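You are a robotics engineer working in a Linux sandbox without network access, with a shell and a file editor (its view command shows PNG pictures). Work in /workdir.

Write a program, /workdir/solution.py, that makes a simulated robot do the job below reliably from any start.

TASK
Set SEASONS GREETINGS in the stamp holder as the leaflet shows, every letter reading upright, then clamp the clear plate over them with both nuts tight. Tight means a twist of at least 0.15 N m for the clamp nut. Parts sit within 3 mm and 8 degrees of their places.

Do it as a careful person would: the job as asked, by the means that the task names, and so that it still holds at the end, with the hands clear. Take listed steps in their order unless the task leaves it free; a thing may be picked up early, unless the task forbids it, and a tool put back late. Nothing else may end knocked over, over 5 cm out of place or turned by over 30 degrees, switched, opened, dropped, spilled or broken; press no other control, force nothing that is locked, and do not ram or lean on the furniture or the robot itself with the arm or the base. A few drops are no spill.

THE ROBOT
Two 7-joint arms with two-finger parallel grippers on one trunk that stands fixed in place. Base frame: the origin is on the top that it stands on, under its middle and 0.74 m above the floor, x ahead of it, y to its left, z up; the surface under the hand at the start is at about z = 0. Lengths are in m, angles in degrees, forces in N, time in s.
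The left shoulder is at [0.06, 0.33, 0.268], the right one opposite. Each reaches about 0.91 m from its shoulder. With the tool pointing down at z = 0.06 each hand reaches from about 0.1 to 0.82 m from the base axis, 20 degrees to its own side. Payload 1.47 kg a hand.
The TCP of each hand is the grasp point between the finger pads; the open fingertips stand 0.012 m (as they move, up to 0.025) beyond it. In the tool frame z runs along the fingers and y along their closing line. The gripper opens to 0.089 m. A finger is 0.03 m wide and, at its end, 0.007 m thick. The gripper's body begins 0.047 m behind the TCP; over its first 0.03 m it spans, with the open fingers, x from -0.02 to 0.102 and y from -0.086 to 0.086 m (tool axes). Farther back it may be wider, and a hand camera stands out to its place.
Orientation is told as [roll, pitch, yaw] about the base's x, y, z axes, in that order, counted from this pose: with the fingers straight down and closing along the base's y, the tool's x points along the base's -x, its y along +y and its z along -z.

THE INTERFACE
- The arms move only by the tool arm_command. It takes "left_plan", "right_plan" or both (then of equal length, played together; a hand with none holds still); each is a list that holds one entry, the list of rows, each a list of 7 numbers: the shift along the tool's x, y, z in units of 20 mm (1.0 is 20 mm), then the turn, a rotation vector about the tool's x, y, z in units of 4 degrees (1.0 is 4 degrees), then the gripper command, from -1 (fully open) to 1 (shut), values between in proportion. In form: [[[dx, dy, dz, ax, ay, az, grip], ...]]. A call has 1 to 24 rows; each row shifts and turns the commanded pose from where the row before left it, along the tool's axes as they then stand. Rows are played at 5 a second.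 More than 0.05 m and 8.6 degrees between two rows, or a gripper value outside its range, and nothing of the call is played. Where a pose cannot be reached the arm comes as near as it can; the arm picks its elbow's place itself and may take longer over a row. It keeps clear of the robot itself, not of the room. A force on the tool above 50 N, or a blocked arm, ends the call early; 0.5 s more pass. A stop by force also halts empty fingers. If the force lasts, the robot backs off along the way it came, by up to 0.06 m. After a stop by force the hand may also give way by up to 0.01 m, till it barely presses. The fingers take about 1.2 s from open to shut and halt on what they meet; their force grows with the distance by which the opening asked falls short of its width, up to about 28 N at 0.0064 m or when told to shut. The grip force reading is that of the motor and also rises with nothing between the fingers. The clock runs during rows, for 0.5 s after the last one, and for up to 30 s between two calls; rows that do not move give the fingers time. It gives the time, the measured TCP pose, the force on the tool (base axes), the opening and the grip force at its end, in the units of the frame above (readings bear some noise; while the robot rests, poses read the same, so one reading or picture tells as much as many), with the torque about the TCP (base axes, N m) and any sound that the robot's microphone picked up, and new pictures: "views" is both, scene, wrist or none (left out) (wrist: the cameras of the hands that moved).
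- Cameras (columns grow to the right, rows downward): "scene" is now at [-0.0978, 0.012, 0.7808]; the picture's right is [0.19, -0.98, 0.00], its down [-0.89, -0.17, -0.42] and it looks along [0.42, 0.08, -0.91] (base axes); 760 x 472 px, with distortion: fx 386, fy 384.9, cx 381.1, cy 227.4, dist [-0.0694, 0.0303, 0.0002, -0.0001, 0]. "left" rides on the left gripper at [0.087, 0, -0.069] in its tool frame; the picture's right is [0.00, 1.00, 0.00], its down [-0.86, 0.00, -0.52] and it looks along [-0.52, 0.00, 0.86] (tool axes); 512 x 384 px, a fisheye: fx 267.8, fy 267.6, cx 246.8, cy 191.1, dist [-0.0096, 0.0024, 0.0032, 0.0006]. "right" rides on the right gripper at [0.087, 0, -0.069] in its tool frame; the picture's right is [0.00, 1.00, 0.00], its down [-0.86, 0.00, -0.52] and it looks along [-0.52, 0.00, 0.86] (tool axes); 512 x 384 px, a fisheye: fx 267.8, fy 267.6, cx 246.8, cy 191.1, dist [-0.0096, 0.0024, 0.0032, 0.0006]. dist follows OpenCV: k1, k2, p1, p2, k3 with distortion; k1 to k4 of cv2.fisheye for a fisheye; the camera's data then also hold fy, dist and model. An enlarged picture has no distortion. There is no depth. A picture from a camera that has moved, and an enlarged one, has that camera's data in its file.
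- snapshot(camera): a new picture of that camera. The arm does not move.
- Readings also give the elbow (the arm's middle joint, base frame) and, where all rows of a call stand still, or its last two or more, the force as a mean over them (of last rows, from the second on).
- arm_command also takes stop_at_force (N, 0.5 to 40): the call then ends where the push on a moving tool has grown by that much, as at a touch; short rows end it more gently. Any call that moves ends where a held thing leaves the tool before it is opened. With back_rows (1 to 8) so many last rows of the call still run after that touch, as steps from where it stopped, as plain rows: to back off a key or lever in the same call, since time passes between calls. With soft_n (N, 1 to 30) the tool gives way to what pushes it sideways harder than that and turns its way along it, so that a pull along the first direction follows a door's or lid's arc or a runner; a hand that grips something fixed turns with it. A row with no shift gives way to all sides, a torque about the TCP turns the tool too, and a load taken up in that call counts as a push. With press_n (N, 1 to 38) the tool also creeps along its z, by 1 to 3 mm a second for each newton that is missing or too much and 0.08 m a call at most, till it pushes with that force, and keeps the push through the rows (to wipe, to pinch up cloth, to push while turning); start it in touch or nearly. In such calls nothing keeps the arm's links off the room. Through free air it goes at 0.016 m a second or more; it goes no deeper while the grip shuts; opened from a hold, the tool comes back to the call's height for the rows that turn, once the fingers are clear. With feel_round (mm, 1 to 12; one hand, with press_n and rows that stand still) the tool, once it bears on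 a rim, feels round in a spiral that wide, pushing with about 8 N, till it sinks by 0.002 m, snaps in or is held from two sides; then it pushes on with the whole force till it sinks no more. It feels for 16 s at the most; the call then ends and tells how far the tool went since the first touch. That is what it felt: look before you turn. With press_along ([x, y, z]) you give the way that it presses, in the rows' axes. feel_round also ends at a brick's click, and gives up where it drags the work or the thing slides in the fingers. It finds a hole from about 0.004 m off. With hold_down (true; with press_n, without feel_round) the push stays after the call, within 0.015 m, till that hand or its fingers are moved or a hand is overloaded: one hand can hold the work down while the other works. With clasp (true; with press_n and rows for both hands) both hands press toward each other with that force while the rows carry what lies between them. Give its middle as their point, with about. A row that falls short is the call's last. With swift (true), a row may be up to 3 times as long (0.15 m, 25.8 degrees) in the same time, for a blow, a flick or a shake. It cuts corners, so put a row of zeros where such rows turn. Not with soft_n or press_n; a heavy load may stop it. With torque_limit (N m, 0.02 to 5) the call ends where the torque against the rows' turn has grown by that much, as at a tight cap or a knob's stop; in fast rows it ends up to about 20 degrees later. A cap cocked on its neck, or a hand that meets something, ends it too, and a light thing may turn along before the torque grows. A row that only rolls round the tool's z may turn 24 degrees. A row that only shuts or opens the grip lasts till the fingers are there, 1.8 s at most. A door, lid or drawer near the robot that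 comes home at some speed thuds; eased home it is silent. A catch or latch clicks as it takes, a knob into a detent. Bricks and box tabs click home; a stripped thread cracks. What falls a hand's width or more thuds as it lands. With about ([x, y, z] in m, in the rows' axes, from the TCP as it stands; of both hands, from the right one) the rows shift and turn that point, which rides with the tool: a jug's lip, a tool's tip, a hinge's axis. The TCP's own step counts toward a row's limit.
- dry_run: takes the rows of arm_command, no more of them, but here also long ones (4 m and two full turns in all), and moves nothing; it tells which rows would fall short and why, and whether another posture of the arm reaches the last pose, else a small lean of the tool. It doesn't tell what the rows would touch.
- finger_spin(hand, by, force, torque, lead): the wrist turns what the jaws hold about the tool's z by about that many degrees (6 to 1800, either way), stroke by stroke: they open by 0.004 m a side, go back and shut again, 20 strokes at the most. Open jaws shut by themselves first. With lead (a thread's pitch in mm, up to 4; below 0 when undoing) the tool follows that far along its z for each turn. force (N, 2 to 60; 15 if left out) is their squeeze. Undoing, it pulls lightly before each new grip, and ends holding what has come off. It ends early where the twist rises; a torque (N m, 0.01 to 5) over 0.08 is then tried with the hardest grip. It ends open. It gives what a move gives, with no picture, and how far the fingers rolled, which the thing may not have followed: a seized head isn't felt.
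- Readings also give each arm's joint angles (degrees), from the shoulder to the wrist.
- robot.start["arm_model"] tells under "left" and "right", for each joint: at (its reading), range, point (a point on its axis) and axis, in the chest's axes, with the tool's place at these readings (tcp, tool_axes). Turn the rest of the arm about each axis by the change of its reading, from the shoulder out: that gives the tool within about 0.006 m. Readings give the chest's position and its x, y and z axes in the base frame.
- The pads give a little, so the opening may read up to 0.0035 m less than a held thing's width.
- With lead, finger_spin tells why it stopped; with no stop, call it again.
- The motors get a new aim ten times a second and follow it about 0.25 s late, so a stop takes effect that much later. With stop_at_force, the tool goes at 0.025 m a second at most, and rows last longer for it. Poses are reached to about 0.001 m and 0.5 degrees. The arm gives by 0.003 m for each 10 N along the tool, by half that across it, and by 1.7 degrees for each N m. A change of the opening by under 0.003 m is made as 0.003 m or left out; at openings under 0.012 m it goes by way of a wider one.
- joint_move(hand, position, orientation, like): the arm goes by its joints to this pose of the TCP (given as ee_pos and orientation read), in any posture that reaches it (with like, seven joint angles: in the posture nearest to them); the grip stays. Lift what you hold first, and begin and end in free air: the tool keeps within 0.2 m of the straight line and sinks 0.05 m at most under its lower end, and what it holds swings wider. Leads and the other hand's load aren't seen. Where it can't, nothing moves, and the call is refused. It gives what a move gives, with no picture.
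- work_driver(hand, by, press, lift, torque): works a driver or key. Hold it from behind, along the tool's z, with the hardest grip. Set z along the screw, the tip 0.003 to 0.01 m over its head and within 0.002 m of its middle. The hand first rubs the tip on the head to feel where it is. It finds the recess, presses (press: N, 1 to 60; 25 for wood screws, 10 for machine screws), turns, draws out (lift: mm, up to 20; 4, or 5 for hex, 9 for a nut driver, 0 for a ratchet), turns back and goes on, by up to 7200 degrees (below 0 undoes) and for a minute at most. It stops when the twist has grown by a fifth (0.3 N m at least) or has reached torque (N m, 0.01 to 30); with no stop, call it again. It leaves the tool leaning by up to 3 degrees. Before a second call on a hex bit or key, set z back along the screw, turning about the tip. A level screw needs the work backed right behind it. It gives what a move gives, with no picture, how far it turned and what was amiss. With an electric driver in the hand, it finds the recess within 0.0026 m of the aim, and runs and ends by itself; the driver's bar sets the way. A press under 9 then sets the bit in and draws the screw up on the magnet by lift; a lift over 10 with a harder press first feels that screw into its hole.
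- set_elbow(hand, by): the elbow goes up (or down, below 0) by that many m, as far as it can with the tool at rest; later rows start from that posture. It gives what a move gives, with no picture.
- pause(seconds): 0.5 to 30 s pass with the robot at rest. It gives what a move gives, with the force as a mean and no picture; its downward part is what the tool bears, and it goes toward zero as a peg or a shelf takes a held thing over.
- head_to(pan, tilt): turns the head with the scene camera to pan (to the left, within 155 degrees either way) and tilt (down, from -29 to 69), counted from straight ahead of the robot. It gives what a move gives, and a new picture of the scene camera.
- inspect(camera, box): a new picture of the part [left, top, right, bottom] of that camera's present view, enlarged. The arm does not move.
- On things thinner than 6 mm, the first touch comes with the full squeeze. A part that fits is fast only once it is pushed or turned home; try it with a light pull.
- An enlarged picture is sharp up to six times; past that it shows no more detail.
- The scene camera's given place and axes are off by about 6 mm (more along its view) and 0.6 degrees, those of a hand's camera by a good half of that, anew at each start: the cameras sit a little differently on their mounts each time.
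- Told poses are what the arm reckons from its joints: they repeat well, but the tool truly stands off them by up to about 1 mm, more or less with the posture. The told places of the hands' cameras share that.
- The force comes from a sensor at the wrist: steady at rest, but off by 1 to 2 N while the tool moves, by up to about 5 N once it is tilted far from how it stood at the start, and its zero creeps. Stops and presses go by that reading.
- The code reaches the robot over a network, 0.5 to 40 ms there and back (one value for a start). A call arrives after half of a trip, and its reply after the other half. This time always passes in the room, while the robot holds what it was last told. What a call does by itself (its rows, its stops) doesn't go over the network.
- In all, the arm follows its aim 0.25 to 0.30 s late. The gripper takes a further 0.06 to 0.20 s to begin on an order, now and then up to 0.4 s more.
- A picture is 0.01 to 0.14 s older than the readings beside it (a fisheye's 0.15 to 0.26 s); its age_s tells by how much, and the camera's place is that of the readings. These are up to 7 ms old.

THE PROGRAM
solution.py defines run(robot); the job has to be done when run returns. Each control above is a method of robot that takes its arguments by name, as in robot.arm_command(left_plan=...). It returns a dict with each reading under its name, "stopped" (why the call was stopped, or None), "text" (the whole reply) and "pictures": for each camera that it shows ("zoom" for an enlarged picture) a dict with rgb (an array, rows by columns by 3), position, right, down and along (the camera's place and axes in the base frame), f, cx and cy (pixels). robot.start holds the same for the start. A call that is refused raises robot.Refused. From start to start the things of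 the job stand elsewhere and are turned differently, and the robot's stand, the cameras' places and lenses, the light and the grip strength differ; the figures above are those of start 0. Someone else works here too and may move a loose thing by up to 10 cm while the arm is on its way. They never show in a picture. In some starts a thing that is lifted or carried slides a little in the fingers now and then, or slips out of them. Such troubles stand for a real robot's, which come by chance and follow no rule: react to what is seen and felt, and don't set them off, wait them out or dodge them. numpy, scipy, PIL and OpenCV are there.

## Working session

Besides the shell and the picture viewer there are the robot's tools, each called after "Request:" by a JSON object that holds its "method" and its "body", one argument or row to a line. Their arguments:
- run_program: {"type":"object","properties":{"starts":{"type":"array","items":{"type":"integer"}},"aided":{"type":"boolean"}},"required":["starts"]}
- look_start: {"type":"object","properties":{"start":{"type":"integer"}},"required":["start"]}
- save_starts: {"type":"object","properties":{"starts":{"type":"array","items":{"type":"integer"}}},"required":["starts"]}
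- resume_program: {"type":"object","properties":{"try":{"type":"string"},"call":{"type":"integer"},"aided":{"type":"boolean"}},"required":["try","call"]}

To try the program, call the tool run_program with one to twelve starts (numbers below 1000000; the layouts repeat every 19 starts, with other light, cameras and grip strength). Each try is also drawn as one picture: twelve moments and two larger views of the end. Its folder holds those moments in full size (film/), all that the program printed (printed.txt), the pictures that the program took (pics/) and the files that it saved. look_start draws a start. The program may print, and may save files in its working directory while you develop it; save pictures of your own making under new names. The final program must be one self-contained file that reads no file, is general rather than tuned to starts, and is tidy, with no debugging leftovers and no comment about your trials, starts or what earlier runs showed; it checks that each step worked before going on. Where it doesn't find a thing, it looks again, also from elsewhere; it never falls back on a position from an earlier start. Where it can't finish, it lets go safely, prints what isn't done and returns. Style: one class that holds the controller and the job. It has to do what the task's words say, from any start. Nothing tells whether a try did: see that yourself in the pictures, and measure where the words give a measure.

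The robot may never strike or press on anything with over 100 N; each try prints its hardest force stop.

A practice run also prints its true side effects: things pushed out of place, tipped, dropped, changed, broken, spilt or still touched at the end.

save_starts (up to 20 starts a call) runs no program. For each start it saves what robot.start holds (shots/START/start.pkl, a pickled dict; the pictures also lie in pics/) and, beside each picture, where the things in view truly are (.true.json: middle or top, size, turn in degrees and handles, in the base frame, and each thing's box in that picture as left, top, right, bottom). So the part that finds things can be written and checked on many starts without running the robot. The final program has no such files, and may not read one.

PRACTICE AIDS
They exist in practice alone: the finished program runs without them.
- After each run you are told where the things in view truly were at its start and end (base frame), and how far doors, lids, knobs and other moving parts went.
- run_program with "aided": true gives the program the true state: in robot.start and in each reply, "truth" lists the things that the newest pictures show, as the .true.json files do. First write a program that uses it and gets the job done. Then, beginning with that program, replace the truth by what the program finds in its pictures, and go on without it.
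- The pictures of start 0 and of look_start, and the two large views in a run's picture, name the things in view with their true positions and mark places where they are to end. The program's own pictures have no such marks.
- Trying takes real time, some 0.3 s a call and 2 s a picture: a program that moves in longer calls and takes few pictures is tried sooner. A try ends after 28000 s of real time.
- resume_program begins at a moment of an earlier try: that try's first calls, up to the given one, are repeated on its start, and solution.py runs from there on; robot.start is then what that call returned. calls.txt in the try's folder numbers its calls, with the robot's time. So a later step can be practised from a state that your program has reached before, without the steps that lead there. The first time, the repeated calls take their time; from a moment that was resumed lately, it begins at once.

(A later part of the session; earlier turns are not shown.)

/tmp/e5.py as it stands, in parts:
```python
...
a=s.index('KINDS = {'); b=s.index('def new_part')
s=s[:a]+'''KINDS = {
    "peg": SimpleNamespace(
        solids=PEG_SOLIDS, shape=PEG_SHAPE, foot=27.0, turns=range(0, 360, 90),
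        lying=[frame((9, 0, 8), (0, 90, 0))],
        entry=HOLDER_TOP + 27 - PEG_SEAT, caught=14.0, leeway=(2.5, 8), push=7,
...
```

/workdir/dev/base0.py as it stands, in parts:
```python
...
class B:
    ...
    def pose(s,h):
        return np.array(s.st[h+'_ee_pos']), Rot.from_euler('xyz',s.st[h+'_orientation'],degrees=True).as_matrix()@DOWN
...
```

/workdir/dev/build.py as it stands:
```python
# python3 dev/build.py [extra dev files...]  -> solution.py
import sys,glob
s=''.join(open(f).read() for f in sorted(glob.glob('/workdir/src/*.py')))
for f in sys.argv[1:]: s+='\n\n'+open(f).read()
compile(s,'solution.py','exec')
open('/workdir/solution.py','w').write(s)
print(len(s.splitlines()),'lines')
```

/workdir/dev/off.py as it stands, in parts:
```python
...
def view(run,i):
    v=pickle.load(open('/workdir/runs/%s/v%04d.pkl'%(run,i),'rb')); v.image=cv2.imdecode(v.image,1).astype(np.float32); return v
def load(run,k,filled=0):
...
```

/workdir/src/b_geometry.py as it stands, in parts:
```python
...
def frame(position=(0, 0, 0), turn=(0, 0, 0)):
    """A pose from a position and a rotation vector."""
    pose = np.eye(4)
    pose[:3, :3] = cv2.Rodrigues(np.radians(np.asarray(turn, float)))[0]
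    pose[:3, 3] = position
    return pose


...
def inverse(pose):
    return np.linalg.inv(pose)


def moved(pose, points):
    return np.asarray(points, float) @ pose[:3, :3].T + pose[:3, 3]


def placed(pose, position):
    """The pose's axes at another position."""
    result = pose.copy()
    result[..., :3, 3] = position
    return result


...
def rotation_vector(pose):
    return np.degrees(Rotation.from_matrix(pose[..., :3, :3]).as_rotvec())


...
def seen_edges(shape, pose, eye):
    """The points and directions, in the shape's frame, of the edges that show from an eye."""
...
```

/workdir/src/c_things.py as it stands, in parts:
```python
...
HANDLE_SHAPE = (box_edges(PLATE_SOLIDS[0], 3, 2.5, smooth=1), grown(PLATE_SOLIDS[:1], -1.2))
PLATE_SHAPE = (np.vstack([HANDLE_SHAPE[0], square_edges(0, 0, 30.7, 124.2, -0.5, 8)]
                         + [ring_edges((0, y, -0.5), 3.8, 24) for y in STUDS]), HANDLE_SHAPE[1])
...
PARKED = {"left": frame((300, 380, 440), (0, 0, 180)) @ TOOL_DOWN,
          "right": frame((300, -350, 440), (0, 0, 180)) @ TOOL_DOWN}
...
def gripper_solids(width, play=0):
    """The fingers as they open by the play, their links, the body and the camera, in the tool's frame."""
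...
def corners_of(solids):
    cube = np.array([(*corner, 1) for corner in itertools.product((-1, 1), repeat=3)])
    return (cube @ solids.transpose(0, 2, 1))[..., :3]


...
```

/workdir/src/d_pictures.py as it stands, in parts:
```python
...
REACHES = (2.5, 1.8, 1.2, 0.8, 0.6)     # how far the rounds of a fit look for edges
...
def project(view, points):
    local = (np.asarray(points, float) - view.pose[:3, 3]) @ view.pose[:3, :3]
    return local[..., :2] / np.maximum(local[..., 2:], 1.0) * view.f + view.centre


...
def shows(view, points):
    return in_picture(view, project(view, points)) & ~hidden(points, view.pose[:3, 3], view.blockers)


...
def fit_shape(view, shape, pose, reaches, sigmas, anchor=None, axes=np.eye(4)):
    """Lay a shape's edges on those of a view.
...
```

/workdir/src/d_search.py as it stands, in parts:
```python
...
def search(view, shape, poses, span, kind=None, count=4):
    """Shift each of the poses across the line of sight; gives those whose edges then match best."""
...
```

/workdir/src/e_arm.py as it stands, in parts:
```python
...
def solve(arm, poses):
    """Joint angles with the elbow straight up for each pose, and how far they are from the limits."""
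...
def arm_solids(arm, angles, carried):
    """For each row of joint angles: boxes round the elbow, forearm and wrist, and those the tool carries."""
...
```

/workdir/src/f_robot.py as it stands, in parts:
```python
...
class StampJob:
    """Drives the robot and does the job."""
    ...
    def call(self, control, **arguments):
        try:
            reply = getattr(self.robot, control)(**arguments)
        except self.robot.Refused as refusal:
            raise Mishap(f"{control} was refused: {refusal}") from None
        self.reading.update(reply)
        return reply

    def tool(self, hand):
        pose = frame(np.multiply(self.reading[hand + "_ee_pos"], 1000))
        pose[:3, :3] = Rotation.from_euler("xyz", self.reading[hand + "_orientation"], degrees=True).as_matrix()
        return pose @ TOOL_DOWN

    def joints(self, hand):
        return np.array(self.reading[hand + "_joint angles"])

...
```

```bash
cd /workdir && cat > dev/p1.py <<'E'
exec(open('/workdir/dev/off.py').read())
np.set_printoptions(precision=2)
run='039_start109'
for i in (502,504):
    v=view(run,i); tool=v.tool
    grip=inverse(frame((179.88,-39.48,22.57),(0.1,-0.1,-0.1)))  # unused
    exp=frame((220.0,-40.1,87.2)) if i==502 else frame((220.5,-39.8,87.8))
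    res=[]
    for pitch in range(-21,22,3):
        for dz in (-12,-8,-4,0,4):
          for dy in (-8,-4,0,4,8):
            p=frame((0,dy,dz))@placed(frame(turn=(pitch,0,0))@exp,exp[:3,3])
            q,s=fit_shape(v,PLATE_SHAPE,p,REACHES,(1,2,2,2,0.6,0.6))
            res.append((s,pitch,dy,dz,q))
    res.sort(key=lambda r:-r[0])
    for r in res[:8]: print(i,'%.2f'%r[0],r[1:4],r[4][:3,3],rotation_vector(r[4]))
E
OMP_NUM_THREADS=1 python3 dev/p1.py
for d in runs/03[459]_*; do awk '/plan plate.*FINAL/{f=1} f&&/fit v.*sup|locate v/{l[n++]=$0} f&&/held shift/{print FILENAME, $0; for(i=n-4;i<n;i++) if (l[i] ~ / 8[0-9]\.[0-9]+ ?\]/) print "      ", l[i]; n=0} /plan nut/{f=0}' $d/log.txt; done | cut -c1-170 | grep -A1 "held shift" | grep -v "^--" | awk '{printf "%s ", $0; if (NR%2==0) print ""}' | sed 's/  */ /g' | cut -c6-230 | head -70
```

```text
502 0.64 (3, 0, 4) [220.67 -40.55  91.36] [ 3.28 -0.06 -0.15]
502 0.63 (0, 0, -8) [219.73 -40.37  80.59] [-1.46 -0.61  0.41]
502 0.61 (-3, 0, -4) [219.47 -40.06  82.4 ] [-2.92  0.07  0.5 ]
502 0.60 (3, 0, 0) [220.48 -40.55  88.63] [ 2.63 -0.28 -0.07]
502 0.60 (0, 0, -4) [219.82 -40.22  83.76] [-1.35 -0.17  0.31]
502 0.59 (-3, 0, -8) [219.65 -40.2   79.91] [-3.88 -0.49  0.49]
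502 0.59 (0, 0, 4) [220.75 -39.87  89.35] [ 0.62 -0.65 -0.18]
502 0.59 (-3, 0, -12) [219.58 -40.43  78.36] [-3.05 -0.21  0.45]
504 0.69 (-6, 0, -8) [219.5  -39.71  79.85] [-6.62 -0.38  0.4 ]
504 0.62 (-3, 0, 4) [220.65 -39.2   90.22] [-1.11 -0.23 -0.29]
504 0.61 (-9, 0, -8) [219.51 -39.77  78.21] [-8.   -0.36  0.33]
504 0.60 (-9, 0, -4) [219.4  -39.88  80.41] [-6.89 -0.02  0.37]
504 0.60 (3, 0, 4) [220.75 -39.94  91.06] [ 1.8  -0.32 -0.39]
504 0.54 (-21, 0, 0) [219.56 -40.06  87.56] [-21.76   0.15   0.3 ]
504 0.53 (-6, 0, -12) [219.44 -40.32  76.2 ] [-6.87 -0.1   0.34]
504 0.53 (-9, -4, -4) [220.05 -43.12  84.07] [-9.86 -0.46  0.61]
034_start58/log.txt 672.4 813 c468 held shift [-0.03 -0.11 0.81] [0.1 0. 0. ] goal [0.35 0.32 0.17] 672.4 813 c468 fit v468 sup 0.75 [320.05 60.16 86.3 ] [0.1 0.1 0.1] 
034_start59/log.txt 564.4 674 c375 held shift [ 0.22 -0.03 0.22] [ 0.5 -0.2 0.1] goal [ 0.43 -0.37 -0.46] 564.4 674 c375 fit v375 sup 0.88 [320.15 -40.11 86.73] [-0.1 0.5 -0. ] 
034_start63/log.txt 574.5 732 c381 held shift [ 0.23 -0.19 0.63] [ 0.6 -0.1 -0.3] goal [-1.53 0.52 -0.04] 574.5 732 c381 fit v381 sup 0.69 [319.73 9.27 87.35] [-0.2 0. 0.4] 
034_start64/log.txt 509.9 647 c352 held shift [-0.21 0.51 0.37] [0.2 0.2 0.2] goal [-2.11 -0.28 -0.11] 509.9 647 c352 fit v352 sup 0.72 [270.78 9.82 86.13] [ 0.2 0.1 -0.1] 
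034_start65/log.txt 542.7 653 c368 held shift [ 0.17 0.17 -0.67] [-0.1 0.2 -0. ] goal [-0.36 0.53 -0.82] 542.7 652 c368 fit v368 sup 0.66 [320.25 59.84 87.52] [ -0.6 -0.3 179.8] 
034_start71/log.txt 527.8 643 c370 held shift [-0.41 0.13 0.34] [ 0.2 -0. -0. ] goal [ 0.38 -0.48 -0.85] 527.8 643 c370 fit v370 sup 0.68 [220.39 -39.57 86.82] [-0. -0.1 -0. ] 
034_start74/log.txt 655.4 828 c449 held shift [ 0.23 0.67 -0.37] [ 0.5 -0.7 0.2] goal [ 0.49 -0.89 -0.36] 655.4 828 c449 fit v449 sup 0.59 [320.94 60.79 86.6 ] [ 0.4 0.4 -0.1] 
035_start57/log.txt 464.9 619 c331 held shift [-0.4 0.54 -0.16] [-0. 0.2 -0. ] goal [-0.53 0.13 -0.34] 464.9 619 c331 fit v331 sup 0.73 [271.05 9.89 87.38] [ 0.1 0.4 -179.8] 
035_start61/log.txt 476.0 633 c339 held shift [-0. 0.74 -0.55] [0.1 0.2 0.1] goal [-0.12 0.37 0.32] 476.0 633 c339 fit v339 sup 0.69 [319.2 -39.97 86.98] [ 0.2 -0.4 -0.1] 
035_start66/log.txt 597.4 782 c402 held shift [ 0.23 -0.21 0.28] [-0.2 -0. 0.1] goal [ 0.82 0.1 -0.58] 597.4 781 c402 fit v402 sup 0.69 [320.55 60.11 86.43] [-0.2 0.2 -0.3] 
035_start67/log.txt 538.4 760 c428 held shift [ 0.19 -0.09 0.2 ] [ 0.3 -0.2 0.4] goal [ 0.28 -0.09 -0.86] 538.4 760 c428 fit v428 sup 0.72 [319.95 110.59 86.42] [ 0.3 -0.3 -0.2] 
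035_start68/log.txt 478.4 640 c342 held shift [-0.43 0.3 -0.25] [-0.1 0. 0.1] goal [ 1.42 1.01 -0.41] 478.4 640 c342 fit v342 sup 0.75 [270.54 9.41 87.71] [-0. -0.1 0.3] 
035_start69/log.txt 525.7 665 c356 held shift [0.15 0.36 0.53] [ 0.6 -0.3 0.3] goal [ 0.21 -0.2 -0.74] 509.1 649 c346 locate v346 sup 0.82 [201.08 -40.29 17.08] [ 2.2 -8.5 87.9] 
035_start72/log.txt 575.4 765 c386 held shift [0.01 0.85 0.2 ] [ 0. -0. -0.2] goal [ 0.15 -0.12 0.57] 575.4 764 c386 fit v386 sup 0.73 [319.27 59.94 86.43] [ 0. 0.2 -179.7] 
035_start73/log.txt 438.2 569 c311 held shift [ 0.16 -0.08 0.7 ] [-0.2 0.1 0.2] goal [-0.31 0.43 -0.67] 438.2 569 c311 fit v311 sup 0.70 [319.97 60.16 85.88] [ 0.2 -0.1 -0.5] 
035_start75/log.txt 724.3 974 c470 held shift [0.26 0.32 0.39] [ 0.2 -0.1 -0. ] goal [ 0.09 -0.54 -0.24] 724.3 974 c470 fit v470 sup 0.72 [320.49 59.15 86.71] [-0.3 0.1 0. ] 
035_start79/log.txt 494.3 660 c340 held shift [-0.5 0.12 -0.02] [ 0.4 -0. -0.1] goal [ 0.51 0.42 -0.18] 494.3 660 c340 fit v340 sup 0.72 [320.24 60.88 86.84] [ -0.5 0.1 179.9] 
035_start83/log.txt 479.0 653 c333 held shift [0.29 0.33 0.47] [-0.6 -0.4 0.2] goal [-0.38 -0.42 0.28] 479.0 652 c333 fit v333 sup 0.66 [269.83 10. 87.21] [-0.2 -0.2 -0. ] 
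039_start100/log.txt 591.9 869 c402 held shift [ 0.19 -0.34 0.06] [-0.4 0.2 0.1] goal [ 0.72 -0.5 -0.81] 591.9 869 c402 fit v402 sup 0.77 [271.44 59.63 86.93] [ 0.1 0.5 -0.3] 
039_start102/log.txt 499.3 756 c335 held shift [-0.1 0.32 -0.29] [ 0.2 0.2 -0. ] goal [-0.86 1.18 -0.55] 499.3 756 c335 fit v335 sup 0.75 [269.94 9.89 87.03] [ 0.3 -0.1 0.1] 
039_start103/log.txt 713.7 1043 c446 held shift [ 0.33 0.14 -0.33] [ 0.7 0.1 -0.1] goal [-0.49 0.35 -0.34] 713.7 1043 c446 fit v446 sup 0.70 [320.68 59.9 87.35] [ 1.2 -0.1 -179.9] 
039_start105/log.txt 496.6 777 c337 held shift [-0.13 -0.01 -0.43] [0.3 0.1 0.2] goal [ 0.43 -0.45 0.52] 496.6 777 c337 fit v337 sup 0.67 [321.2 110.35 87.88] [-0.1 -0.3 0.1] 
039_start106/log.txt 503.0 718 c342 held shift [ 0.21 0.14 -0.33] [ 0. -0. 0.2] goal [ 0.3 -0.34 0.48] 503.0 718 c342 fit v342 sup 0.67 [269.7 10.33 87.61] [-0.3 0. -0.2] 
039_start108/log.txt 484.5 671 c336 held shift [ 0.04 0.37 -0.2 ] [ 0.5 0.2 -0.1] goal [0.01 0.35 0.72] 484.5 670 c336 fit v336 sup 0.67 [319.84 60.13 87.84] [-0.4 -0.4 0.3] 
039_start109/log.txt 868.2 1375 c502 held shift [ 2.89 -0.62 -1.19] [ 0. -4.1 0.4] goal [ 0.24 -0.09 -0.19] 868.2 1374 c502 fit v502 sup 0.49 [220.05 -40.25 86.96] [0.5 0.1 0.2] 
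039_start109/log.txt 869.6 1378 c504 held shift [-0.08 -0.1 -0.34] [0.2 0.2 0.2] goal [ 0.06 -0.27 -0.46] 869.6 1377 c504 fit v504 sup 0.57 [220.48 -39.8 87.79] [ 0.1 -0.3 -0.3] 
039_start110/log.txt 631.5 971 c409 held shift [ 0.06 0.28 -0.3 ] [0.5 0.3 0. ] goal [-0.29 -0.58 -1.38] 631.5 971 c409 fit v409 sup 0.80 [319.91 59.56 86.27] [ -1.1 0.9 180. ] 
039_start112/log.txt 549.2 789 c376 held shift [ 0.29 0.72 -0.01] [0.5 0.1 0.2] goal [-0.39 0.54 0.08] 549.2 789 c376 fit v376 sup 0.73 [319.85 60.27 87.32] [-0.2 -0.4 -0.2] 
039_start113/log.txt 608.1 878 c399 held shift [ 0.21 -0.11 0.43] [-0.3 -0.1 0. ] goal [-0.11 -0.5 0.15] 608.1 878 c399 fit v399 sup 0.66 [319.86 60.39 86.39] [-0.1 -0.2 0.1] 
039_start116/log.txt 588.1 864 c384 held shift [ 0.21 -0.02 -0.1 ] [-0.1 -0.3 0.1] goal [ 0.92 0.28 -0.51] 588.1 864 c384 fit v384 sup 0.63 [319.91 -40.36 86.98] [-0.2 -0.4 -0.3] 
```

```bash
cd /workdir && cat > dev/p1.py <<'E'
exec(open('/workdir/dev/off.py').read())
np.set_printoptions(precision=2)
run='039_start109'; ims=[]
for i in (502,504):
    v=view(run,i); tool=v.tool
    exp=frame((220.0,-40.1,87.2)) if i==502 else frame((220.0,-39.8,86.5))
    res=[]
    for pitch in np.arange(-12,7,1.5):
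        for dz in np.arange(-16,3,2):
          for dy in (-3,0,3):
            p=frame((0,dy,dz))@placed(frame(turn=(pitch,0,0))@exp,exp[:3,3])
            q,s=fit_shape(v,PLATE_SHAPE,p,REACHES[1:],(1,2,2,2,0.6,0.6))
            res.append((s,pitch,dy,dz,q,fit_shape(v,HANDLE_SHAPE,q,REACHES[2:],(0.8,)*6)[1]))
    res.sort(key=lambda r:-r[0]-r[5])
    for r in res[:8]: print(i,'%.2f %.2f'%(r[0],r[5]),r[1:4],r[4][:3,3],rotation_vector(r[4]))
    q=res[0][4]; im=cv2.resize(v.image.astype(np.uint8),None,fx=2,fy=2,interpolation=cv2.INTER_CUBIC)
    pts=moved(q,seen_edges(PLATE_SHAPE,q,v.pose[:3,3])[0]); pts=pts[shows(v,pts)]
    for u in project(v,pts): cv2.circle(im,tuple(int(x) for x in ((u+.5)*2-.5)*16),16,(0,255,0),-1,cv2.LINE_AA,4)
    ims.append(im[:900,400:900])
cv2.imwrite('scratch/a.png',np.hstack(ims)[...,::-1])
E
OMP_NUM_THREADS=1 python3 dev/p1.py
```

```text
502 0.67 0.91 (np.float64(-1.5), 0, np.int64(-6)) [219.62 -40.31  81.7 ] [-2.06 -0.23  0.39]
502 0.64 0.90 (np.float64(-3.0), 0, np.int64(-6)) [219.46 -40.04  82.25] [-3.06  0.08  0.51]
502 0.62 0.90 (np.float64(-3.0), 0, np.int64(-4)) [219.51 -40.06  82.64] [-2.75  0.05  0.48]
502 0.58 0.90 (np.float64(-4.5), 0, np.int64(-4)) [219.49 -40.25  82.39] [-3.08  0.04  0.5 ]
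502 0.58 0.90 (np.float64(-3.0), 0, np.int64(-2)) [219.64 -40.01  82.89] [-2.73 -0.04  0.42]
502 0.56 0.91 (np.float64(-4.5), 0, np.int64(-2)) [219.5  -40.38  82.56] [-3.12  0.05  0.5 ]
502 0.50 0.92 (np.float64(0.0), 0, np.int64(-10)) [219.61 -40.51  79.71] [-1.1  -0.33  0.38]
502 0.61 0.76 (np.float64(1.5), 0, np.int64(-2)) [219.92 -40.32  85.9 ] [0.92 0.22 0.24]
504 0.70 0.90 (np.float64(-6.0), 0, np.int64(-8)) [219.48 -39.71  79.83] [-6.62 -0.33  0.41]
504 0.69 0.90 (np.float64(-6.0), 0, np.int64(-6)) [219.47 -39.71  79.89] [-6.61 -0.28  0.4 ]
504 0.65 0.90 (np.float64(-7.5), 0, np.int64(-6)) [219.36 -39.59  80.16] [-6.84  0.05  0.39]
504 0.58 0.90 (np.float64(-7.5), 0, np.int64(-4)) [219.37 -39.86  80.37] [-6.86  0.03  0.38]
504 0.52 0.92 (np.float64(-4.5), 0, np.int64(-8)) [219.54 -39.96  78.97] [-5.13 -0.4   0.29]
504 0.47 0.86 (np.float64(-3.0), 0, np.int64(-8)) [219.5  -40.09  79.34] [-4.17 -0.21  0.27]
504 0.62 0.70 (np.float64(-7.5), 0, np.int64(-10)) [219.62 -39.88  77.79] [-7.81 -0.73  0.36]
504 0.51 0.77 (np.float64(-10.5), 3, np.int64(-4)) [219.56 -37.62  81.14] [-10.11  -0.18   0.51]
```

View /workdir/scratch/a.png

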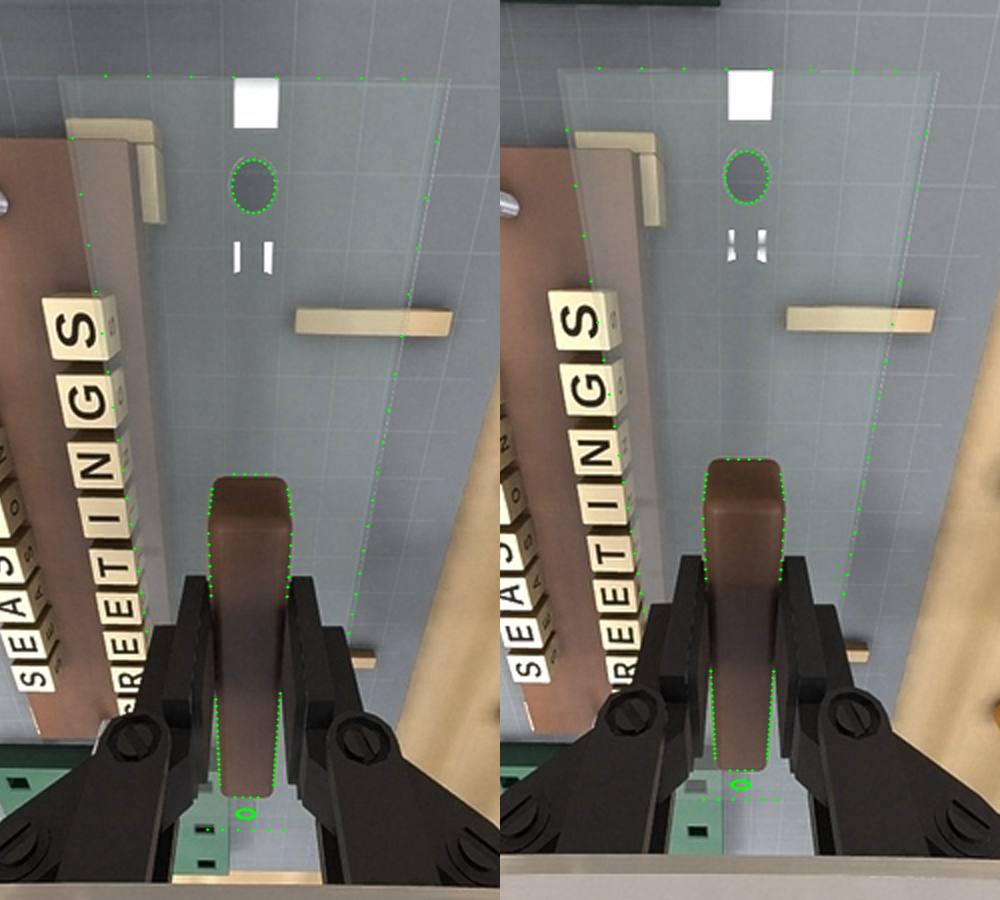

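```bash
cd /workdir && cat > dev/x10.py <<'E'
def run(robot):
    job = StampJob(robot); _JOB[0] = job
    print(job.joints('right'), job.reading['right_elbow'], job.tool('right')[:3, 3])
    r = job.call('snapshot', camera='scene')
    r = job.call('head_to', pan=-75, tilt=35)
E
python3 dev/build.py dev/tail.py dev/x10.py; cat > dev/p2.py <<'E'
exec(open('/workdir/dev/off.py').read())
np.set_printoptions(precision=0)
jigs={}
for f in glob.glob('/workdir/runs/0[23]*/prepared.pkl'):
    n=int(re.search(r'start(\d+)',f).group(1)); jigs[n%19]=pickle.load(open(f,'rb'))[1]
for d in sorted(glob.glob('shots/*/start.pkl'),key=lambda s:int(s.split('/')[1])):
    n=int(d.split('/')[1])
    class R: start=pickle.load(open(d,'rb'))
    job=StampJob(R); arm=job.arms['right']; q0=job.joints('right'); q1=solve(arm,PARKED['right'][None])[0][0]; qm=solve(arm,job.tool('right')[None])[0][0]
    def out(stops):
        path=np.vstack([np.linspace(a,b,40) for a,b in zip(stops,stops[1:])]); s=arm_solids(arm,path,gripper_solids(89))
        y=np.array([corners_of(x)[...,1].min() for x in s]); return '%.0f %.0f %.0f'%(y[0],y.min(),y[-1])
    j=jigs.get(n%19)
    print(n,'wall',None if j is None else round(j[1,3]-590),'| direct',out([q0,q1]),'| via up',out([q0,qm,q1]),qm)
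E
python3 dev/p2.py
```

```text
1949 lines
0 wall -580 | direct -585 -589 -457 | via up -585 -585 -457 [  19.  -20.    0.  124.   -0.   77. -161.]
1 wall -530 | direct -528 -535 -458 | via up -528 -528 -458 [  32.  -23.    0.  118.    0.   85. -148.]
2 wall -630 | direct -590 -592 -457 | via up -590 -590 -457 [  19.  -21.    0.  128.    0.   72. -161.]
3 wall -530 | direct -527 -538 -458 | via up -527 -527 -458 [  33.  -21.    0.  123.   -0.   78. -147.]
4 wall -630 | direct -651 -651 -458 | via up -651 -651 -458 [   4.  -38.    0.  132.   -0.   86. -176.]
5 wall -529 | direct -517 -549 -457 | via up -517 -517 -457 [  26.  -10.    0.  121.    0.   69. -154.]
6 wall -580 | direct -555 -555 -457 | via up -555 -555 -457 [  16.  -24.    0.  134.    0.   70. -164.]
7 wall -577 | direct -553 -567 -458 | via up -553 -553 -458 [  23.  -15.    0.  125.    0.   69. -157.]
8 wall -531 | direct -474 -509 -458 | via up -474 -483 -458 [  27.   -8.    0.  120.   -0.   68. -153.]
9 wall -530 | direct -519 -550 -458 | via up -519 -519 -458 [  26.  -11.    0.  117.   -0.   74. -154.]
10 wall -480 | direct -427 -461 -457 | via up -427 -477 -457 [  29.    9.    0.   98.    0.   73. -151.]
11 wall -580 | direct -590 -590 -458 | via up -590 -590 -458 [  10.  -31.    0.  124.    0.   86. -170.]
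12 wall -530 | direct -537 -539 -457 | via up -537 -537 -457 [  19.  -20.    0.  132.    0.   68. -161.]
13 wall -530 | direct -530 -538 -458 | via up -530 -530 -458 [  21.  -17.    0.  123.    0.   75. -159.]
14 wall -630 | direct -447 -458 -458 | via up -447 -465 -458 [ -3. -29.   0. 134.   0.  75. 177.]
15 wall -529 | direct -532 -536 -457 | via up -532 -532 -457 [  19.  -19.    0.  131.    0.   68. -161.]
16 wall -530 | direct -537 -543 -458 | via up -537 -537 -458 [  32.  -23.    0.  124.   -0.   80. -148.]
17 wall -530 | direct -470 -497 -457 | via up -470 -491 -457 [  38.  -13.    0.  113.    0.   80. -142.]
18 wall -530 | direct -545 -551 -457 | via up -545 -545 -457 [  21.  -18.    0.  128.    0.   70. -159.]
109 wall -630 | direct -638 -638 -457 | via up -638 -638 -457 [  10.  -32.    0.  135.   -0.   77. -170.]
117 wall -530 | direct -547 -564 -457 | via up -547 -547 -457 [  24.  -14.    0.  120.    0.   75. -156.]
```

Request:
{"method": "resume_program", "body": {
  "try": "039_start117",
  "call": 2
}}

```text
start 117: the program ran to its end; ended at 8 s after 3 calls; force stops 0; side effects: none; picture: runs/041_start117/film.png
truly, at the start (base frame, m): peg letter s middle [0.488, 0.245, 0.028], turned 148.0 degrees; peg letter e middle [0.265, 0.341, 0.028], turned -69.0 degrees; peg letter a middle [0.249, -0.232, 0.028], turned -17.0 degrees; peg letter s middle [0.478, 0.136, 0.028], turned 50.0 degrees; peg letter o middle [0.406, -0.254, 0.028], turned 91.0 degrees; peg letter n middle [0.316, -0.185, 0.028], turned -91.0 degrees; peg letter s middle [0.5, -0.083, 0.028], turned -108.0 degrees; peg letter g middle [0.3, 0.208, 0.028], turned 120.0 degrees; peg letter r middle [0.503, 0.028, 0.028], turned 91.0 degrees; peg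 letter e middle [0.4, -0.213, 0.032], turned 0.0 degrees; peg letter e middle [0.268, 0.415, 0.008], turned 108.0 degrees; peg letter t middle [0.419, 0.374, 0.028], turned -39.0 degrees; peg letter i middle [0.326, 0.103, 0.028], turned 166.0 degrees; peg letter n middle [0.509, 0.364, 0.028], turned -86.0 degrees; peg letter g middle [0.337, -0.249, 0.028], turned 118.0 degrees; peg letter s middle [0.487, -0.121, 0.028], turned 44.0 degrees
truly, at the end (base frame, m): peg letter s middle [0.488, 0.245, 0.028], turned 148.0 degrees; peg letter e middle [0.265, 0.341, 0.028], turned -69.0 degrees; peg letter a middle [0.249, -0.232, 0.028], turned -17.0 degrees; peg letter s middle [0.478, 0.136, 0.028], turned 50.0 degrees; peg letter o middle [0.406, -0.254, 0.028], turned 91.0 degrees; peg letter n middle [0.316, -0.185, 0.028], turned -91.0 degrees; peg letter s middle [0.5, -0.083, 0.028], turned -108.0 degrees; peg letter g middle [0.3, 0.208, 0.028], turned 120.0 degrees; peg letter r middle [0.503, 0.028, 0.028], turned 91.0 degrees; peg letter e middle [0.4, -0.213, 0.032], turned 0.0 degrees; peg letter e middle [0.268, 0.415, 0.008], turned 108.0 degrees; peg letter t middle [0.419, 0.374, 0.028], turned -39.0 degrees; peg letter i middle [0.326, 0.103, 0.028], turned 166.0 degrees; peg letter n middle [0.509, 0.364, 0.028], turned -86.0 degrees; peg letter g middle [0.337, -0.249, 0.028], turned 118.0 degrees; peg letter s middle [0.487, -0.121, 0.028], turned 44.0 degrees
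[  73.8  -25.9  -44.3  118.6  -16.9   80.6 -125.7] [0.069, -0.4298, 0.548] [ 428.4 -198.5  320.7]
```

```bash
cd /workdir && awk '$1>505 && $1<940' runs/039_start105/log.txt | grep -v "fit v\|locate v" | cut -c1-210 | head -90
```

```text
 505.4   788 c342   glide left err [-0.3  0.2 -0.9] [-0.1 -0.  -0. ] z 125.2 F [0.4, -0.2, -0.5] w 28.3 
 505.4   792 c343 measure plate None [391.75 109.72  52.36] [-0.6 -0.5  0. ] tilt 1 
 505.4   793 c343 plan nut ('left', None, [298.0, -114.0, 18.0], 'tilt 0/0', [0.0, -0.0, 19.0], 'FINAL')
 512.9   798 c346   travel left [ 298. -114.   82.] [ 60.  18.   1. 120.  -0.  42. -28.]
 514.7   799 c347   glide left err [0.2 0.5 0.5] [-0.   0.  -0.4] z 82.5 F [0.2, -0.1, -0.2] w 34.4 
 514.7   801 c348 measure nut None [ 298.36 -113.55   18.31] [ 0.  0. -0.] tilt 0 
 514.7   801 c348 plan nut ('left', None, [298.0, -114.0, 18.0], 'tilt 0/0', [0.0, -0.0, 19.0], 'FINAL')
 516.9   805 c349   glide left err [ 0.2  0.1 -0. ] [-0.2 -0.4  0.2] z 59.3 F [0.3, -0.3, -0.3] w 34.4 
 518.9   808 c350   glide left err [-0.1 -0.4 -0.4] [-0.2  0.1  0.2] z 36.9 F [0.2, 0.0, 0.2] w 34.4 
 520.3   811 c351 MISHAP in pick the nut is not between the fingers
 520.3   811 c351 RECOVER holds False
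 523.1   816 c353   glide left err [ 0.  -0.1  0. ] [-0.  0.  0.] z 81.9 F [0.2, 0.0, -0.4] w 34.8 
 524.7   818 c354   glide left err [ 0.5  0.5 -0.2] [ 0.1  0.  -0. ] z 126.7 F [0.0, -0.3, -0.5] w 34.8 
 526.9   820 c355   travel left [300. 380. 440.] [-11. -39.  -0. 115.  -0. 104. -12.]
 526.9   930 c376 survey nut(273,-50,18)
 526.9   931 c376 plan nut ('left', None, [273.0, -50.0, 18.0], 'tilt 0/0', [0.0, -0.0, 19.0], 'FINAL')
 575.8   933 c377   travel left [273. -49.  82.] [ 59.   7.   2. 135.  -0.  38.  61.]
 576.8   934 c378   glide left err [ 0.1 -0.2 -0.1] [-0.3 -0.  -0. ] z 81.9 F [0.4, -0.8, -0.3] w 34.8 
 576.8   936 c379 measure nut None [273.07 -50.3   18.18] [-0. -0. -0.] tilt 0 
 576.8   936 c379 plan nut ('left', None, [273.0, -50.0, 18.0], 'tilt 0/0', [0.0, -0.0, 19.0], 'FINAL')
 578.9   938 c380   glide left err [-0.7 -0.4 -0.2] [-0.1  0.   0. ] z 59.0 F [0.1, -0.5, -0.2] w 34.8 
 580.9   939 c381   glide left err [-0.2 -0.3 -0.3] [-0.1  0.   0. ] z 36.9 F [0.3, -0.5, -0.3] w 34.8 
 583.9   945 c383   glide left err [ 0.4 -0.2  0. ] [ 0.  0. -0.] z 107.2 F [0.0, -0.5, -0.7] w 24.3 
 587.1   950 c385   travel left [391. 220. 139.] [ 19. -16.  -1. 150.  -0.  46.  49.]
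 589.1   952 c386   glide left err [-0.4  0.2  0.1] [-0.   0.1 -0.1] z 108.8 F [0.2, -0.6, -0.6] w 24.3 
 589.1   953 c387 held shift [-0.3   0.28 -0.09] [-0.   0.7  0. ] goal [-0.46 -0.06  0.12] 
 590.4   955 c388   glide left err [-0.4  0.6  0. ] [ 0.3 -0.1  0.3] z 92.8 F [0.0, -0.6, -0.5] w 24.3 
 592.1   959 c389   stopped arm_command stopped in row 6 (left hand): the force on the tool changed  [[-0.8, -0.5, -0.3], [0.4, 0.0, -0.5]]
 592.1   959 c389   glide left err [-0.6 -0.6  7.3] [ 0.2 -0.2 -0.2] z 85.6 F [-0.8, -0.5, -0.3] w 24.3 STOP
 645.9  1088 c390   text fingers rolled: 909.0 | strokes: 6
 645.9  1088 c390 spin left 909 {} rolled 909.0 tool [390.  220.1  82.2] [  33.1 -175.9   -1. ] T [0.08, 0.04, 0.01] F [0.2, -0.6, -0.4]
 708.4  1241 c391   text fingers rolled: 909.0 | strokes: 6
 708.4  1241 c391 spin left 909 {} rolled 909.0 tool [390.7 219.8  80.3] [  19.5 -178.2   -0.5] T [0.07, -0.02, 0.0] F [-0.1, -0.5, -0.6]
 711.3  1244 c393   glide left err [-0.4 -0.3  0.9] [-0.1 -0.   0. ] z 126.2 F [-0.4, -0.4, -0.7] w 34.0 
 711.3  1246 c394 measure nut None [390.76 219.93  61.24] [-0.   0.  30.4] tilt 0 
 711.3  1246 c394 plan nut None
 711.3  1246 c394 MISHAP in fill no nut could be brought to its place
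 711.3  1246 c394 RECOVER holds False
 715.3  1250 c395   travel left [300. 380. 440.] [-11. -39.  -0. 115.  -0. 104. -12.]
 715.3  1349 c416 survey 
 715.3  1349 c416 plan nut None
 715.3  1349 c416 MISHAP in fill no nut could be brought to its place
 715.3  1349 c416 RECOVER holds False
 813.8  1445 c438   travel left [230.  60. 210.] [ 55. -29.   2. 147.   1.  62.  77.]
 814.8  1446 c439   glide left err [-0.2  0.2  0.3] [-0.3 -0.  -0.1] z 210.3 F [0.0, -0.4, -0.5] w 34.0 
 816.3  1448 c441   travel left [290. 230. 210.] [ 23. -46.   1. 157.   1.  68.  43.]
 817.3  1449 c442   glide left err [ 0.2 -0.6  0.1] [ 0.  -0.  -0.1] z 210.1 F [0.0, -0.2, -0.5] w 34.0 
 818.8  1451 c444   travel left [300. 380. 210.] [-12. -47.  -0. 158.  -0.  69.   8.]
 819.8  1452 c445   glide left err [-0.4 -0.1 -0.2] [-0.1 -0.  -0.1] z 209.8 F [-0.3, -0.3, -0.4] w 34.0 
 823.8  1456 c447   travel left [420. 270. 210.] [  13.  -19.   -3.  139.   -1.   60. -150.]
 824.8  1456 c448   glide left err [-0.2 -0.3  0.5] [-0.   0.1  0.2] z 210.5 F [0.2, -0.4, -0.5] w 34.0 
 826.9  1459 c450   travel left [420.  90. 210.] [  32.   -6.    1.  127.    0.   59. -126.]
 828.7  1461 c451   glide left err [-0.4 -0.2 -0.3] [ 0.4  0.1 -0.3] z 209.7 F [-0.2, -0.2, -0.5] w 34.0 
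 828.7  1476 c452 survey nut(219,365,13 t90)
 828.7  1479 c452 plan nut ('left', None, [219.0, 365.0, 13.0], 'tilt 26/67', [-11.0, -0.0, 23.5], ('aside', [256.0, 75.0, 21.0], 30))
 851.8  1495 c453   travel left [215. 394.  76.] [-41. -28.   0. 170.  17.  61. 129.]
 852.8  1495 c454   glide left err [ 0.1 -0.   0. ] [-0. -0. -0.] z 75.9 F [0.8, -0.3, -0.3] w 34.0 
 852.8  1497 c455 measure nut None [216.48 365.37  12.52] [ 64.4 -71.8 -59.9] tilt 91 
 852.8  1504 c455 plan nut ('right', None, [216.0, 365.0, 13.0], 'tilt 6/0', [8.0, 0.0, 19.0], ('aside', [273.0, 141.0, 22.0], 90))
 865.3  1513 c457   travel left [300. 380. 440.] [-11. -39.  -0. 115.  -0. 104. -12.]
 871.1  1519 c460   travel right [208. 359.  76.] [77. 53.  0. 65.  1. 57. 74.]
 872.1  1520 c461   glide right err [-0.2  0.3 -0.1] [ 0.1  0.1 -0.1] z 76.0 F [0.4, 0.2, -0.8] w 34.0 
 872.1  1522 c462 measure nut None [216.41 364.45  12.21] [ 63.7 -71.3 -59.8] tilt 90 
 872.1  1531 c462 plan nut ('right', None, [216.0, 364.0, 12.0], 'tilt 5/0', [8.0, 0.0, 19.0], ('aside', [273.0, 141.0, 22.0], 90))
 882.5  1539 c463   glide right err [-0.4  0.  -0.2] [-0.3 -0.  -0.2] z 52.8 F [0.4, 0.0, -0.8] w 34.0 
 884.5  1540 c464   glide right err [-0.2 -0.4 -0.4] [ 0.2 -0.   0.3] z 30.7 F [0.4, 0.2, -0.7] w 34.0 
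 887.7  1544 c466   glide right err [ 0.1  0.5 -0.2] [0. 0. 0.] z 100.6 F [0.4, 0.3, -1.1] w 24.3 
 889.9  1547 c467   travel right [270. 134.  91.] [ 63.  18.   2. 118.  -1.  44.   6.]
 891.1  1549 c468   glide right err [ 0.2  0.2 -0.2] [-0.1 -0.1 -0.1] z 60.8 F [0.3, 0.2, -0.8] w 24.3 
 891.1  1550 c469 held shift [-0.03  0.6  -0.15] [-0.  -0.2  0. ] goal [0. 0. 0.] 
 892.3  1551 c470   glide right err [-0.2  0.  -0.3] [ 0.2 -0.   0.3] z 44.6 F [0.3, 0.3, -0.8] w 24.3 
 893.7  1554 c471   stopped arm_command stopped in row 4 (right hand): the force on the tool changed [[0.2, -0.2, -1.0], [0.1, 0.3, -0.4]]
 893.7  1554 c471   glide right err [-0.   0.4  1.5] [-0.3  0.  -0.2] z 40.9 F [0.1, 0.3, -0.4] w 24.3 STOP
 896.3  1558 c473   glide right err [-0.1 -0.9  0.4] [ 0.1 -0.  -0. ] z 86.2 F [0.2, 0.3, -0.9] w 34.4 
 896.3  1560 c474 measure nut None [271.56 142.13  22.64] [ 83.8 -33.5 -12.5] tilt 90 
 896.3  1566 c474 plan nut ('left', None, [272.0, 142.0, 23.0], 'tilt 52/8', [-8.0, 0.0, 21.0], ('aside', [276.0, -15.0, 21.0], 30))
 909.3  1576 c477   travel right [ 300. -350.  440.] [ -4. -40.  -0. 115.  -0. 104.  -4.]
 913.4  1579 c478   travel left [249. 100.  69.] [ 73.  15.   2. 136. -35.  76. 158.]
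 914.4  1580 c479   glide left err [-0.1  0.3  0.1] [ 0.  -0.3 -0.3] z 69.3 F [-1.9, 0.6, -0.9] w 34.0 
 914.4  1581 c480 measure nut None [272.33 141.64  22.99] [ 83.1 -34.6 -11.5] tilt 90 
 914.4  1586 c480 plan nut ('left', None, [272.0, 142.0, 23.0], 'tilt 60/0', [-8.0, 0.0, 19.0], ('aside', [276.0, -15.0, 21.0], 30))
 921.4  1591 c481   glide left err [ 0.1  0.1 -0.2] [-0.2  0.2  0. ] z 50.3 F [-2.3, 0.9, -0.8] w 34.0 
 923.4  1592 c482   glide left err [-0.3  0.4 -0.1] [ 0.3 -0.2  0.2] z 39.4 F [-2.1, 1.1, -0.8] w 34.0 
 926.6  1596 c484   glide left err [-0.1  0.2 -0. ] [-0.2  0.1 -0.2] z 109.3 F [-2.1, 0.9, -0.9] w 24.9 
 929.2  1599 c486   travel left [276.  -7.  90.] [ 62.   0.  -4. 142.   0.  38. 148.]
 930.6  1601 c487   glide left err [-0.3  0.6  0.1] [-0.3 -0.2  0.1] z 59.9 F [0.0, -0.1, -0.6] w 24.9 
 930.6  1602 c488 held shift [ 0.13 -0.47  0.54] [ 0.1  0.  -0.1] goal [0. 0. 0.] 
 931.8  1604 c489   glide left err [-0.   0.1  0.1] [ 0.2 -0.1 -0.3] z 44.5 F [0.1, -0.1, -0.8] w 24.9 
 933.1  1607 c490   stopped arm_command stopped in row 4 (left hand): the force on the tool changed  [[0.0, 0.1, -0.1], [0.3, 0.2, -0.7]]
 933.1  1607 c490   glide left err [-0.   0.2  2.1] [ 0.2 -0.1  0.2] z 41.0 F [0.0, 0.1, -0.1] w 24.9 STOP
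```

```bash
cd /workdir && awk '$1>368 && $1<580' runs/039_start103/log.txt | grep -v "fit v" | cut -c1-200 | head -90
```

```text
 369.1   530 c247   glide right err [-0.3 -0.3 -0.1] [ 0.1 -0.   0. ] z 75.5 F [-0.2, 0.3, -0.2] w 16.1 
 369.1   531 c248 held shift [-0.57 -0.23 -0.06] [0.  1.3 0.1] goal [0. 0. 0.] 
 370.3   532 c249   glide right err [ 0.5 -0.5 -0. ] [-0.1 -0.  -0.2] z 59.5 F [0.0, -0.2, 0.1] w 16.1 
 371.7   535 c250   stopped arm_command stopped in row 4 (right hand): the force on the tool changed [[-0.2, -0.2, -0.1], [-0.3, -0.2, 0.3]]
 371.7   535 c250   glide right err [ 0.1 -0.2  1.2] [-0.1  0.   0.2] z 55.2 F [-0.3, -0.2, 0.3] w 16.1 STOP
 374.0   538 c252   glide right err [-0.4 -0.4  0. ] [ 0.1 -0.1 -0. ] z 100.1 F [-0.2, 0.0, -0.3] w 26.0 
 374.0   539 c253     locate v253 sup 0.93 [ 432.8  -148.61   34.34] [88.  23.6 23.4]
 374.0   539 c253 measure peg None [ 432.99 -148.94   34.89] [87.8 23.5 23.5] tilt 90 
 374.0   540 c253 plan I ('right', None, [433.0, -149.0, 35.0], 'tilt 45/45', [12.0, -0.0, 22.5], ('aside', [306.0, 95.0, 37.0], 0))
 378.4   544 c255   travel right [ 453. -183.   91.] [  2.  19.  -0. 122.  41.  70.  36.]
 379.3   545 c256   glide right err [-0.3  0.1 -0.5] [ 0.  -0.  -0.3] z 90.6 F [-0.6, -0.2, 0.1] w 26.0 
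 379.3   547 c257     locate v257 sup 0.79 [ 432.63 -148.28   33.85] [88.5 23.7 23.5]
 379.3   547 c257 measure peg None [ 433.93 -150.66   34.73] [87.8 23.6 23.6] tilt 90 
 379.3   549 c257 plan I ('right', None, [434.0, -151.0, 35.0], 'tilt 45/45', [12.0, -0.0, 22.5], ('aside', [306.0, 95.0, 37.0], 0))
 382.5   551 c258   glide right err [-0.1 -0.5  0. ] [0.1 0.  0. ] z 74.7 F [-0.3, -0.2, 0.2] w 26.0 
 384.5   553 c259   glide right err [-0. -0. -0.] [ 0.1 -0.   0.1] z 59.1 F [-0.5, -0.1, -0.2] w 26.0 
 387.5   556 c261   glide right err [0.  0.3 0.1] [ 0.  0. -0.] z 129.2 F [-0.5, -0.1, -0.2] w 16.1 
 389.4   559 c262 MISHAP in call joint_move was refused: it found no way there; nothing moved
 390.6   560 c263 MISHAP in call joint_move was refused: it found no way there; nothing moved
 394.6   566 c265 MISHAP in call joint_move was refused: it found no way there; nothing moved
 402.1   576 c268 MISHAP in call joint_move was refused: it found no way there; nothing moved
 406.1   582 c269 MISHAP in call joint_move was refused: it found no way there; nothing moved
 406.1   582 c269 MISHAP in travel the right hand has no free way
 406.1   582 c269 RECOVER holds True
 407.4   583 c270   glide right err [-0.2  0.  -0.1] [-0.1  0.   0. ] z 480.2 F [-0.2, 0.1, -0.3] w 16.1 
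 409.5   586 c271   travel right [ 438. -157.  114.] [  4.  14.   1. 125.  43.  70.  39.]
 410.6   587 c272   glide right err [-0.1  0.2 -0.4] [ 0.1 -0.   0.1] z 83.7 F [-0.4, -0.2, -0.1] w 16.1 
 414.1   591 c273   stopped arm_command stopped in row 14 (right hand): the force on the tool change [[0.1, -0.4, -0.2], [-0.5, 0.1, 0.6]]
 414.1   591 c273   glide right err [0.2 0.1 0.2] [ 0.2 -0.1  0.1] z 59.3 F [-0.5, 0.1, 0.6] w 16.1 STOP
 416.5   594 c275   glide right err [ 0.4 -0.2  0.4] [-0.1 -0.1  0. ] z 91.3 F [-0.7, -0.1, -0.1] w 26.0 
 418.1   595 c276   glide right err [-0.2 -0.2 -0.1] [ 0.  0. -0.] z 123.0 F [-0.6, 0.0, 0.0] w 26.0 
 420.1   597 c277   travel right [ 300. -350.  440.] [ -5. -40.  -0. 115.  -0. 104.  -5.]
 420.1   635 c286 survey nut(294,336,18) S(494,174,37) G(506,298,37) plate(204,152,8) nut(237,-137,18) peg(351,-59,22 t140) peg(373,442,8 t90)
 420.1   636 c286 plan I ('left', None, [373.0, 442.0, 8.0], 'tilt 37/52', [12.0, 0.0, 22.5], ('aside', [286.0, -65.0, 37.0], 0))
 448.5   657 c288   travel left [361. 471.  69.] [-37.   3.  -7. 146.  44.  56.  33.]
 449.4   658 c289   glide left err [-0.2 -0.1  0. ] [-0.   0.2 -0. ] z 69.3 F [0.0, -0.4, -0.3] w 26.0 
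 449.4   659 c290     locate v290 sup 0.89 [373.6  441.58   7.83] [-54.1 -78.4 -53.3]
 449.4   659 c290 measure peg None [373.4  442.11   8.13] [-53.6 -78.  -53.6] tilt 90 
 449.4   660 c290 plan I ('left', None, [373.0, 442.0, 8.0], 'tilt 38/52', [9.0, 0.0, 24.0], ('aside', [286.0, -65.0, 37.0], 0))
 452.1   662 c291   glide left err [0.3 0.1 0.4] [ 0.2 -0.2  0. ] z 50.5 F [0.0, -0.5, -0.2] w 26.0 
 454.1   664 c292   glide left err [ 0.8 -0.4 -0.5] [-0.2  0.3 -0.1] z 32.1 F [-0.2, -0.4, -0.2] w 26.0 
 457.1   668 c294   glide left err [-0.4  0.3 -0.2] [ 0.  -0.1  0.1] z 102.0 F [-0.2, -0.3, -0.3] w 16.1 
 459.9   672 c295 MISHAP in call joint_move was refused: it found no way there; nothing moved
 460.9   673 c296 MISHAP in call joint_move was refused: it found no way there; nothing moved
 462.0   675 c297 MISHAP in call joint_move was refused: it found no way there; nothing moved
 470.8   687 c300 MISHAP in call joint_move was refused: it found no way there; nothing moved
 474.7   693 c301 MISHAP in call joint_move was refused: it found no way there; nothing moved
 474.7   693 c301 MISHAP in travel the left hand has no free way
 474.7   693 c301 RECOVER holds True
 476.0   694 c302   glide left err [-0.3 -0.1  0.3] [0.  0.  0.1] z 480.4 F [0.2, -0.6, -0.4] w 16.1 
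 480.1   699 c305   travel left [372. 449.  87.] [-33.  -0.  -8. 147.  43.  57.  39.]
 481.5   700 c306   glide left err [-0.1 -0.6 -0.4] [ 0.  -0.1 -0. ] z 56.7 F [-0.2, -0.5, 0.0] w 16.1 
 484.8   704 c307   stopped arm_command stopped in row 14 (left hand): the force on the tool changed [[0.0, -0.2, 0.5], [0.0, 0.1, -0.2]]
 484.8   704 c307   glide left err [-0.2  0.7  2.5] [ 0.1 -0.  -0. ] z 34.6 F [0.0, -0.2, 0.5] w 16.1 STOP
 487.3   706 c309   glide left err [-0.1  0.1  0.2] [ 0.  -0.1  0.2] z 70.4 F [0.2, -0.2, -0.3] w 26.0 
 488.8   707 c310   glide left err [-0.1 -0.5 -0.4] [-0.   0.1 -0.2] z 105.7 F [-0.2, -0.2, -0.4] w 26.0 
 490.5   708 c311   travel left [300. 380. 440.] [-11. -39.  -0. 115.  -0. 104. -12.]
 490.5   742 c320 survey nut(294,336,18) S(494,174,37) plate(202,151,13) G(506,298,37) nut(237,-137,18) peg(569,158,10 t99) peg(347,173,28 t132)
 490.5   747 c320 plan I ('left', None, [347.0, 173.0, 28.0], 'tilt 66/7', [-28.8, 0.0, 17.9], ('aside', [432.0, 301.0, 35.0], 90))
 521.5   769 c322   travel left [315. 212.  75.] [-19.  -3.   0. 171.  86.  66. 155.]
 522.4   770 c323   glide left err [-0.6 -0.2 -0.2] [ 0.1 -0.1  0. ] z 74.3 F [0.0, -0.4, -0.2] w 20.7 
 522.4   771 c324     locate v324 sup 0.34 [351.45 181.6   20.97] [-100.3 -124.9  -64.9]
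 522.4   773 c324     locate v324 sup 0.37 [362.12 147.39  49.36] [154.2 -11.5  64.8]
 522.4   773 c324 MISHAP in measure a peg is not where it was seen
 522.4   773 c324 RECOVER holds False
 525.6   776 c325   glide left err [0.3 0.3 0. ] [ 0.  0. -0.] z 92.7 F [0.3, -0.6, -0.5] w 20.7 
 529.7   779 c326   travel left [300. 380. 440.] [-11. -39.  -0. 115.  -0. 104. -11.]
 529.7   831 c335 survey nut(294,336,18) S(494,174,37) plate(203,151,11) nut(237,-137,18) G(506,298,37) peg(374,442,8 t90) peg(433,-149,35 t89)
 529.7   834 c335 plan I ('left', None, [374.0, 442.0, 8.0], 'tilt 37/53', [12.0, 0.0, 22.5], ('aside', [286.0, -65.0, 37.0], 0))
 563.7   853 c338   travel left [361. 471.  69.] [-37.   3.  -7. 146.  43.  56.  34.]
 564.6   854 c339   glide left err [ 0.3  0.1 -0. ] [-0.  -0.  -0.1] z 69.2 F [0.1, -0.3, -0.1] w 26.0 
 564.6   855 c340     locate v340 sup 0.91 [375.18 438.63   6.52] [  22.8 -117.  -115.9]
 564.6   855 c340 measure peg None [373.75 441.56   7.92] [  21.4 -115.9 -115.9] tilt 90 
 564.6   858 c340 plan I ('left', None, [374.0, 442.0, 8.0], 'tilt 38/53', [12.0, 0.0, 22.5], ('aside', [286.0, -65.0, 37.0], 0))
 567.3   860 c341   glide left err [ 0.  -0.3 -0.1] [0.4 0.  0.4] z 50.4 F [-0.2, -0.2, -0.1] w 26.0 
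 569.2   861 c342   glide left err [-0.1 -0.3 -0.3] [0. 0. 0.] z 32.8 F [-0.3, -0.4, 0.0] w 26.0 
 572.3   864 c344   glide left err [-0.1  0.4 -0.2] [-0.  0. -0.] z 102.5 F [0.0, -0.3, -0.6] w 16.1 
 577.0   869 c346   travel left [261. -65.  91.] [ 81.  12.   2. 138. -74.  55. 142.]
 578.1   870 c347   glide left err [ 0.2  0.1 -0.3] [ 0.1 -0.3  0.1] z 60.6 F [-0.2, -0.1, -0.1] w 16.1 
 578.1   871 c348 held shift [-0.74 -0.95 -0.36] [-0.1  0.7  0. ] goal [0. 0. 0.] 
 579.3   872 c349   glide left err [ 0.6  0.2 -0.4] [ 0.  0. -0.] z 44.9 F [-0.3, 0.1, 0.1] w 16.1 
```

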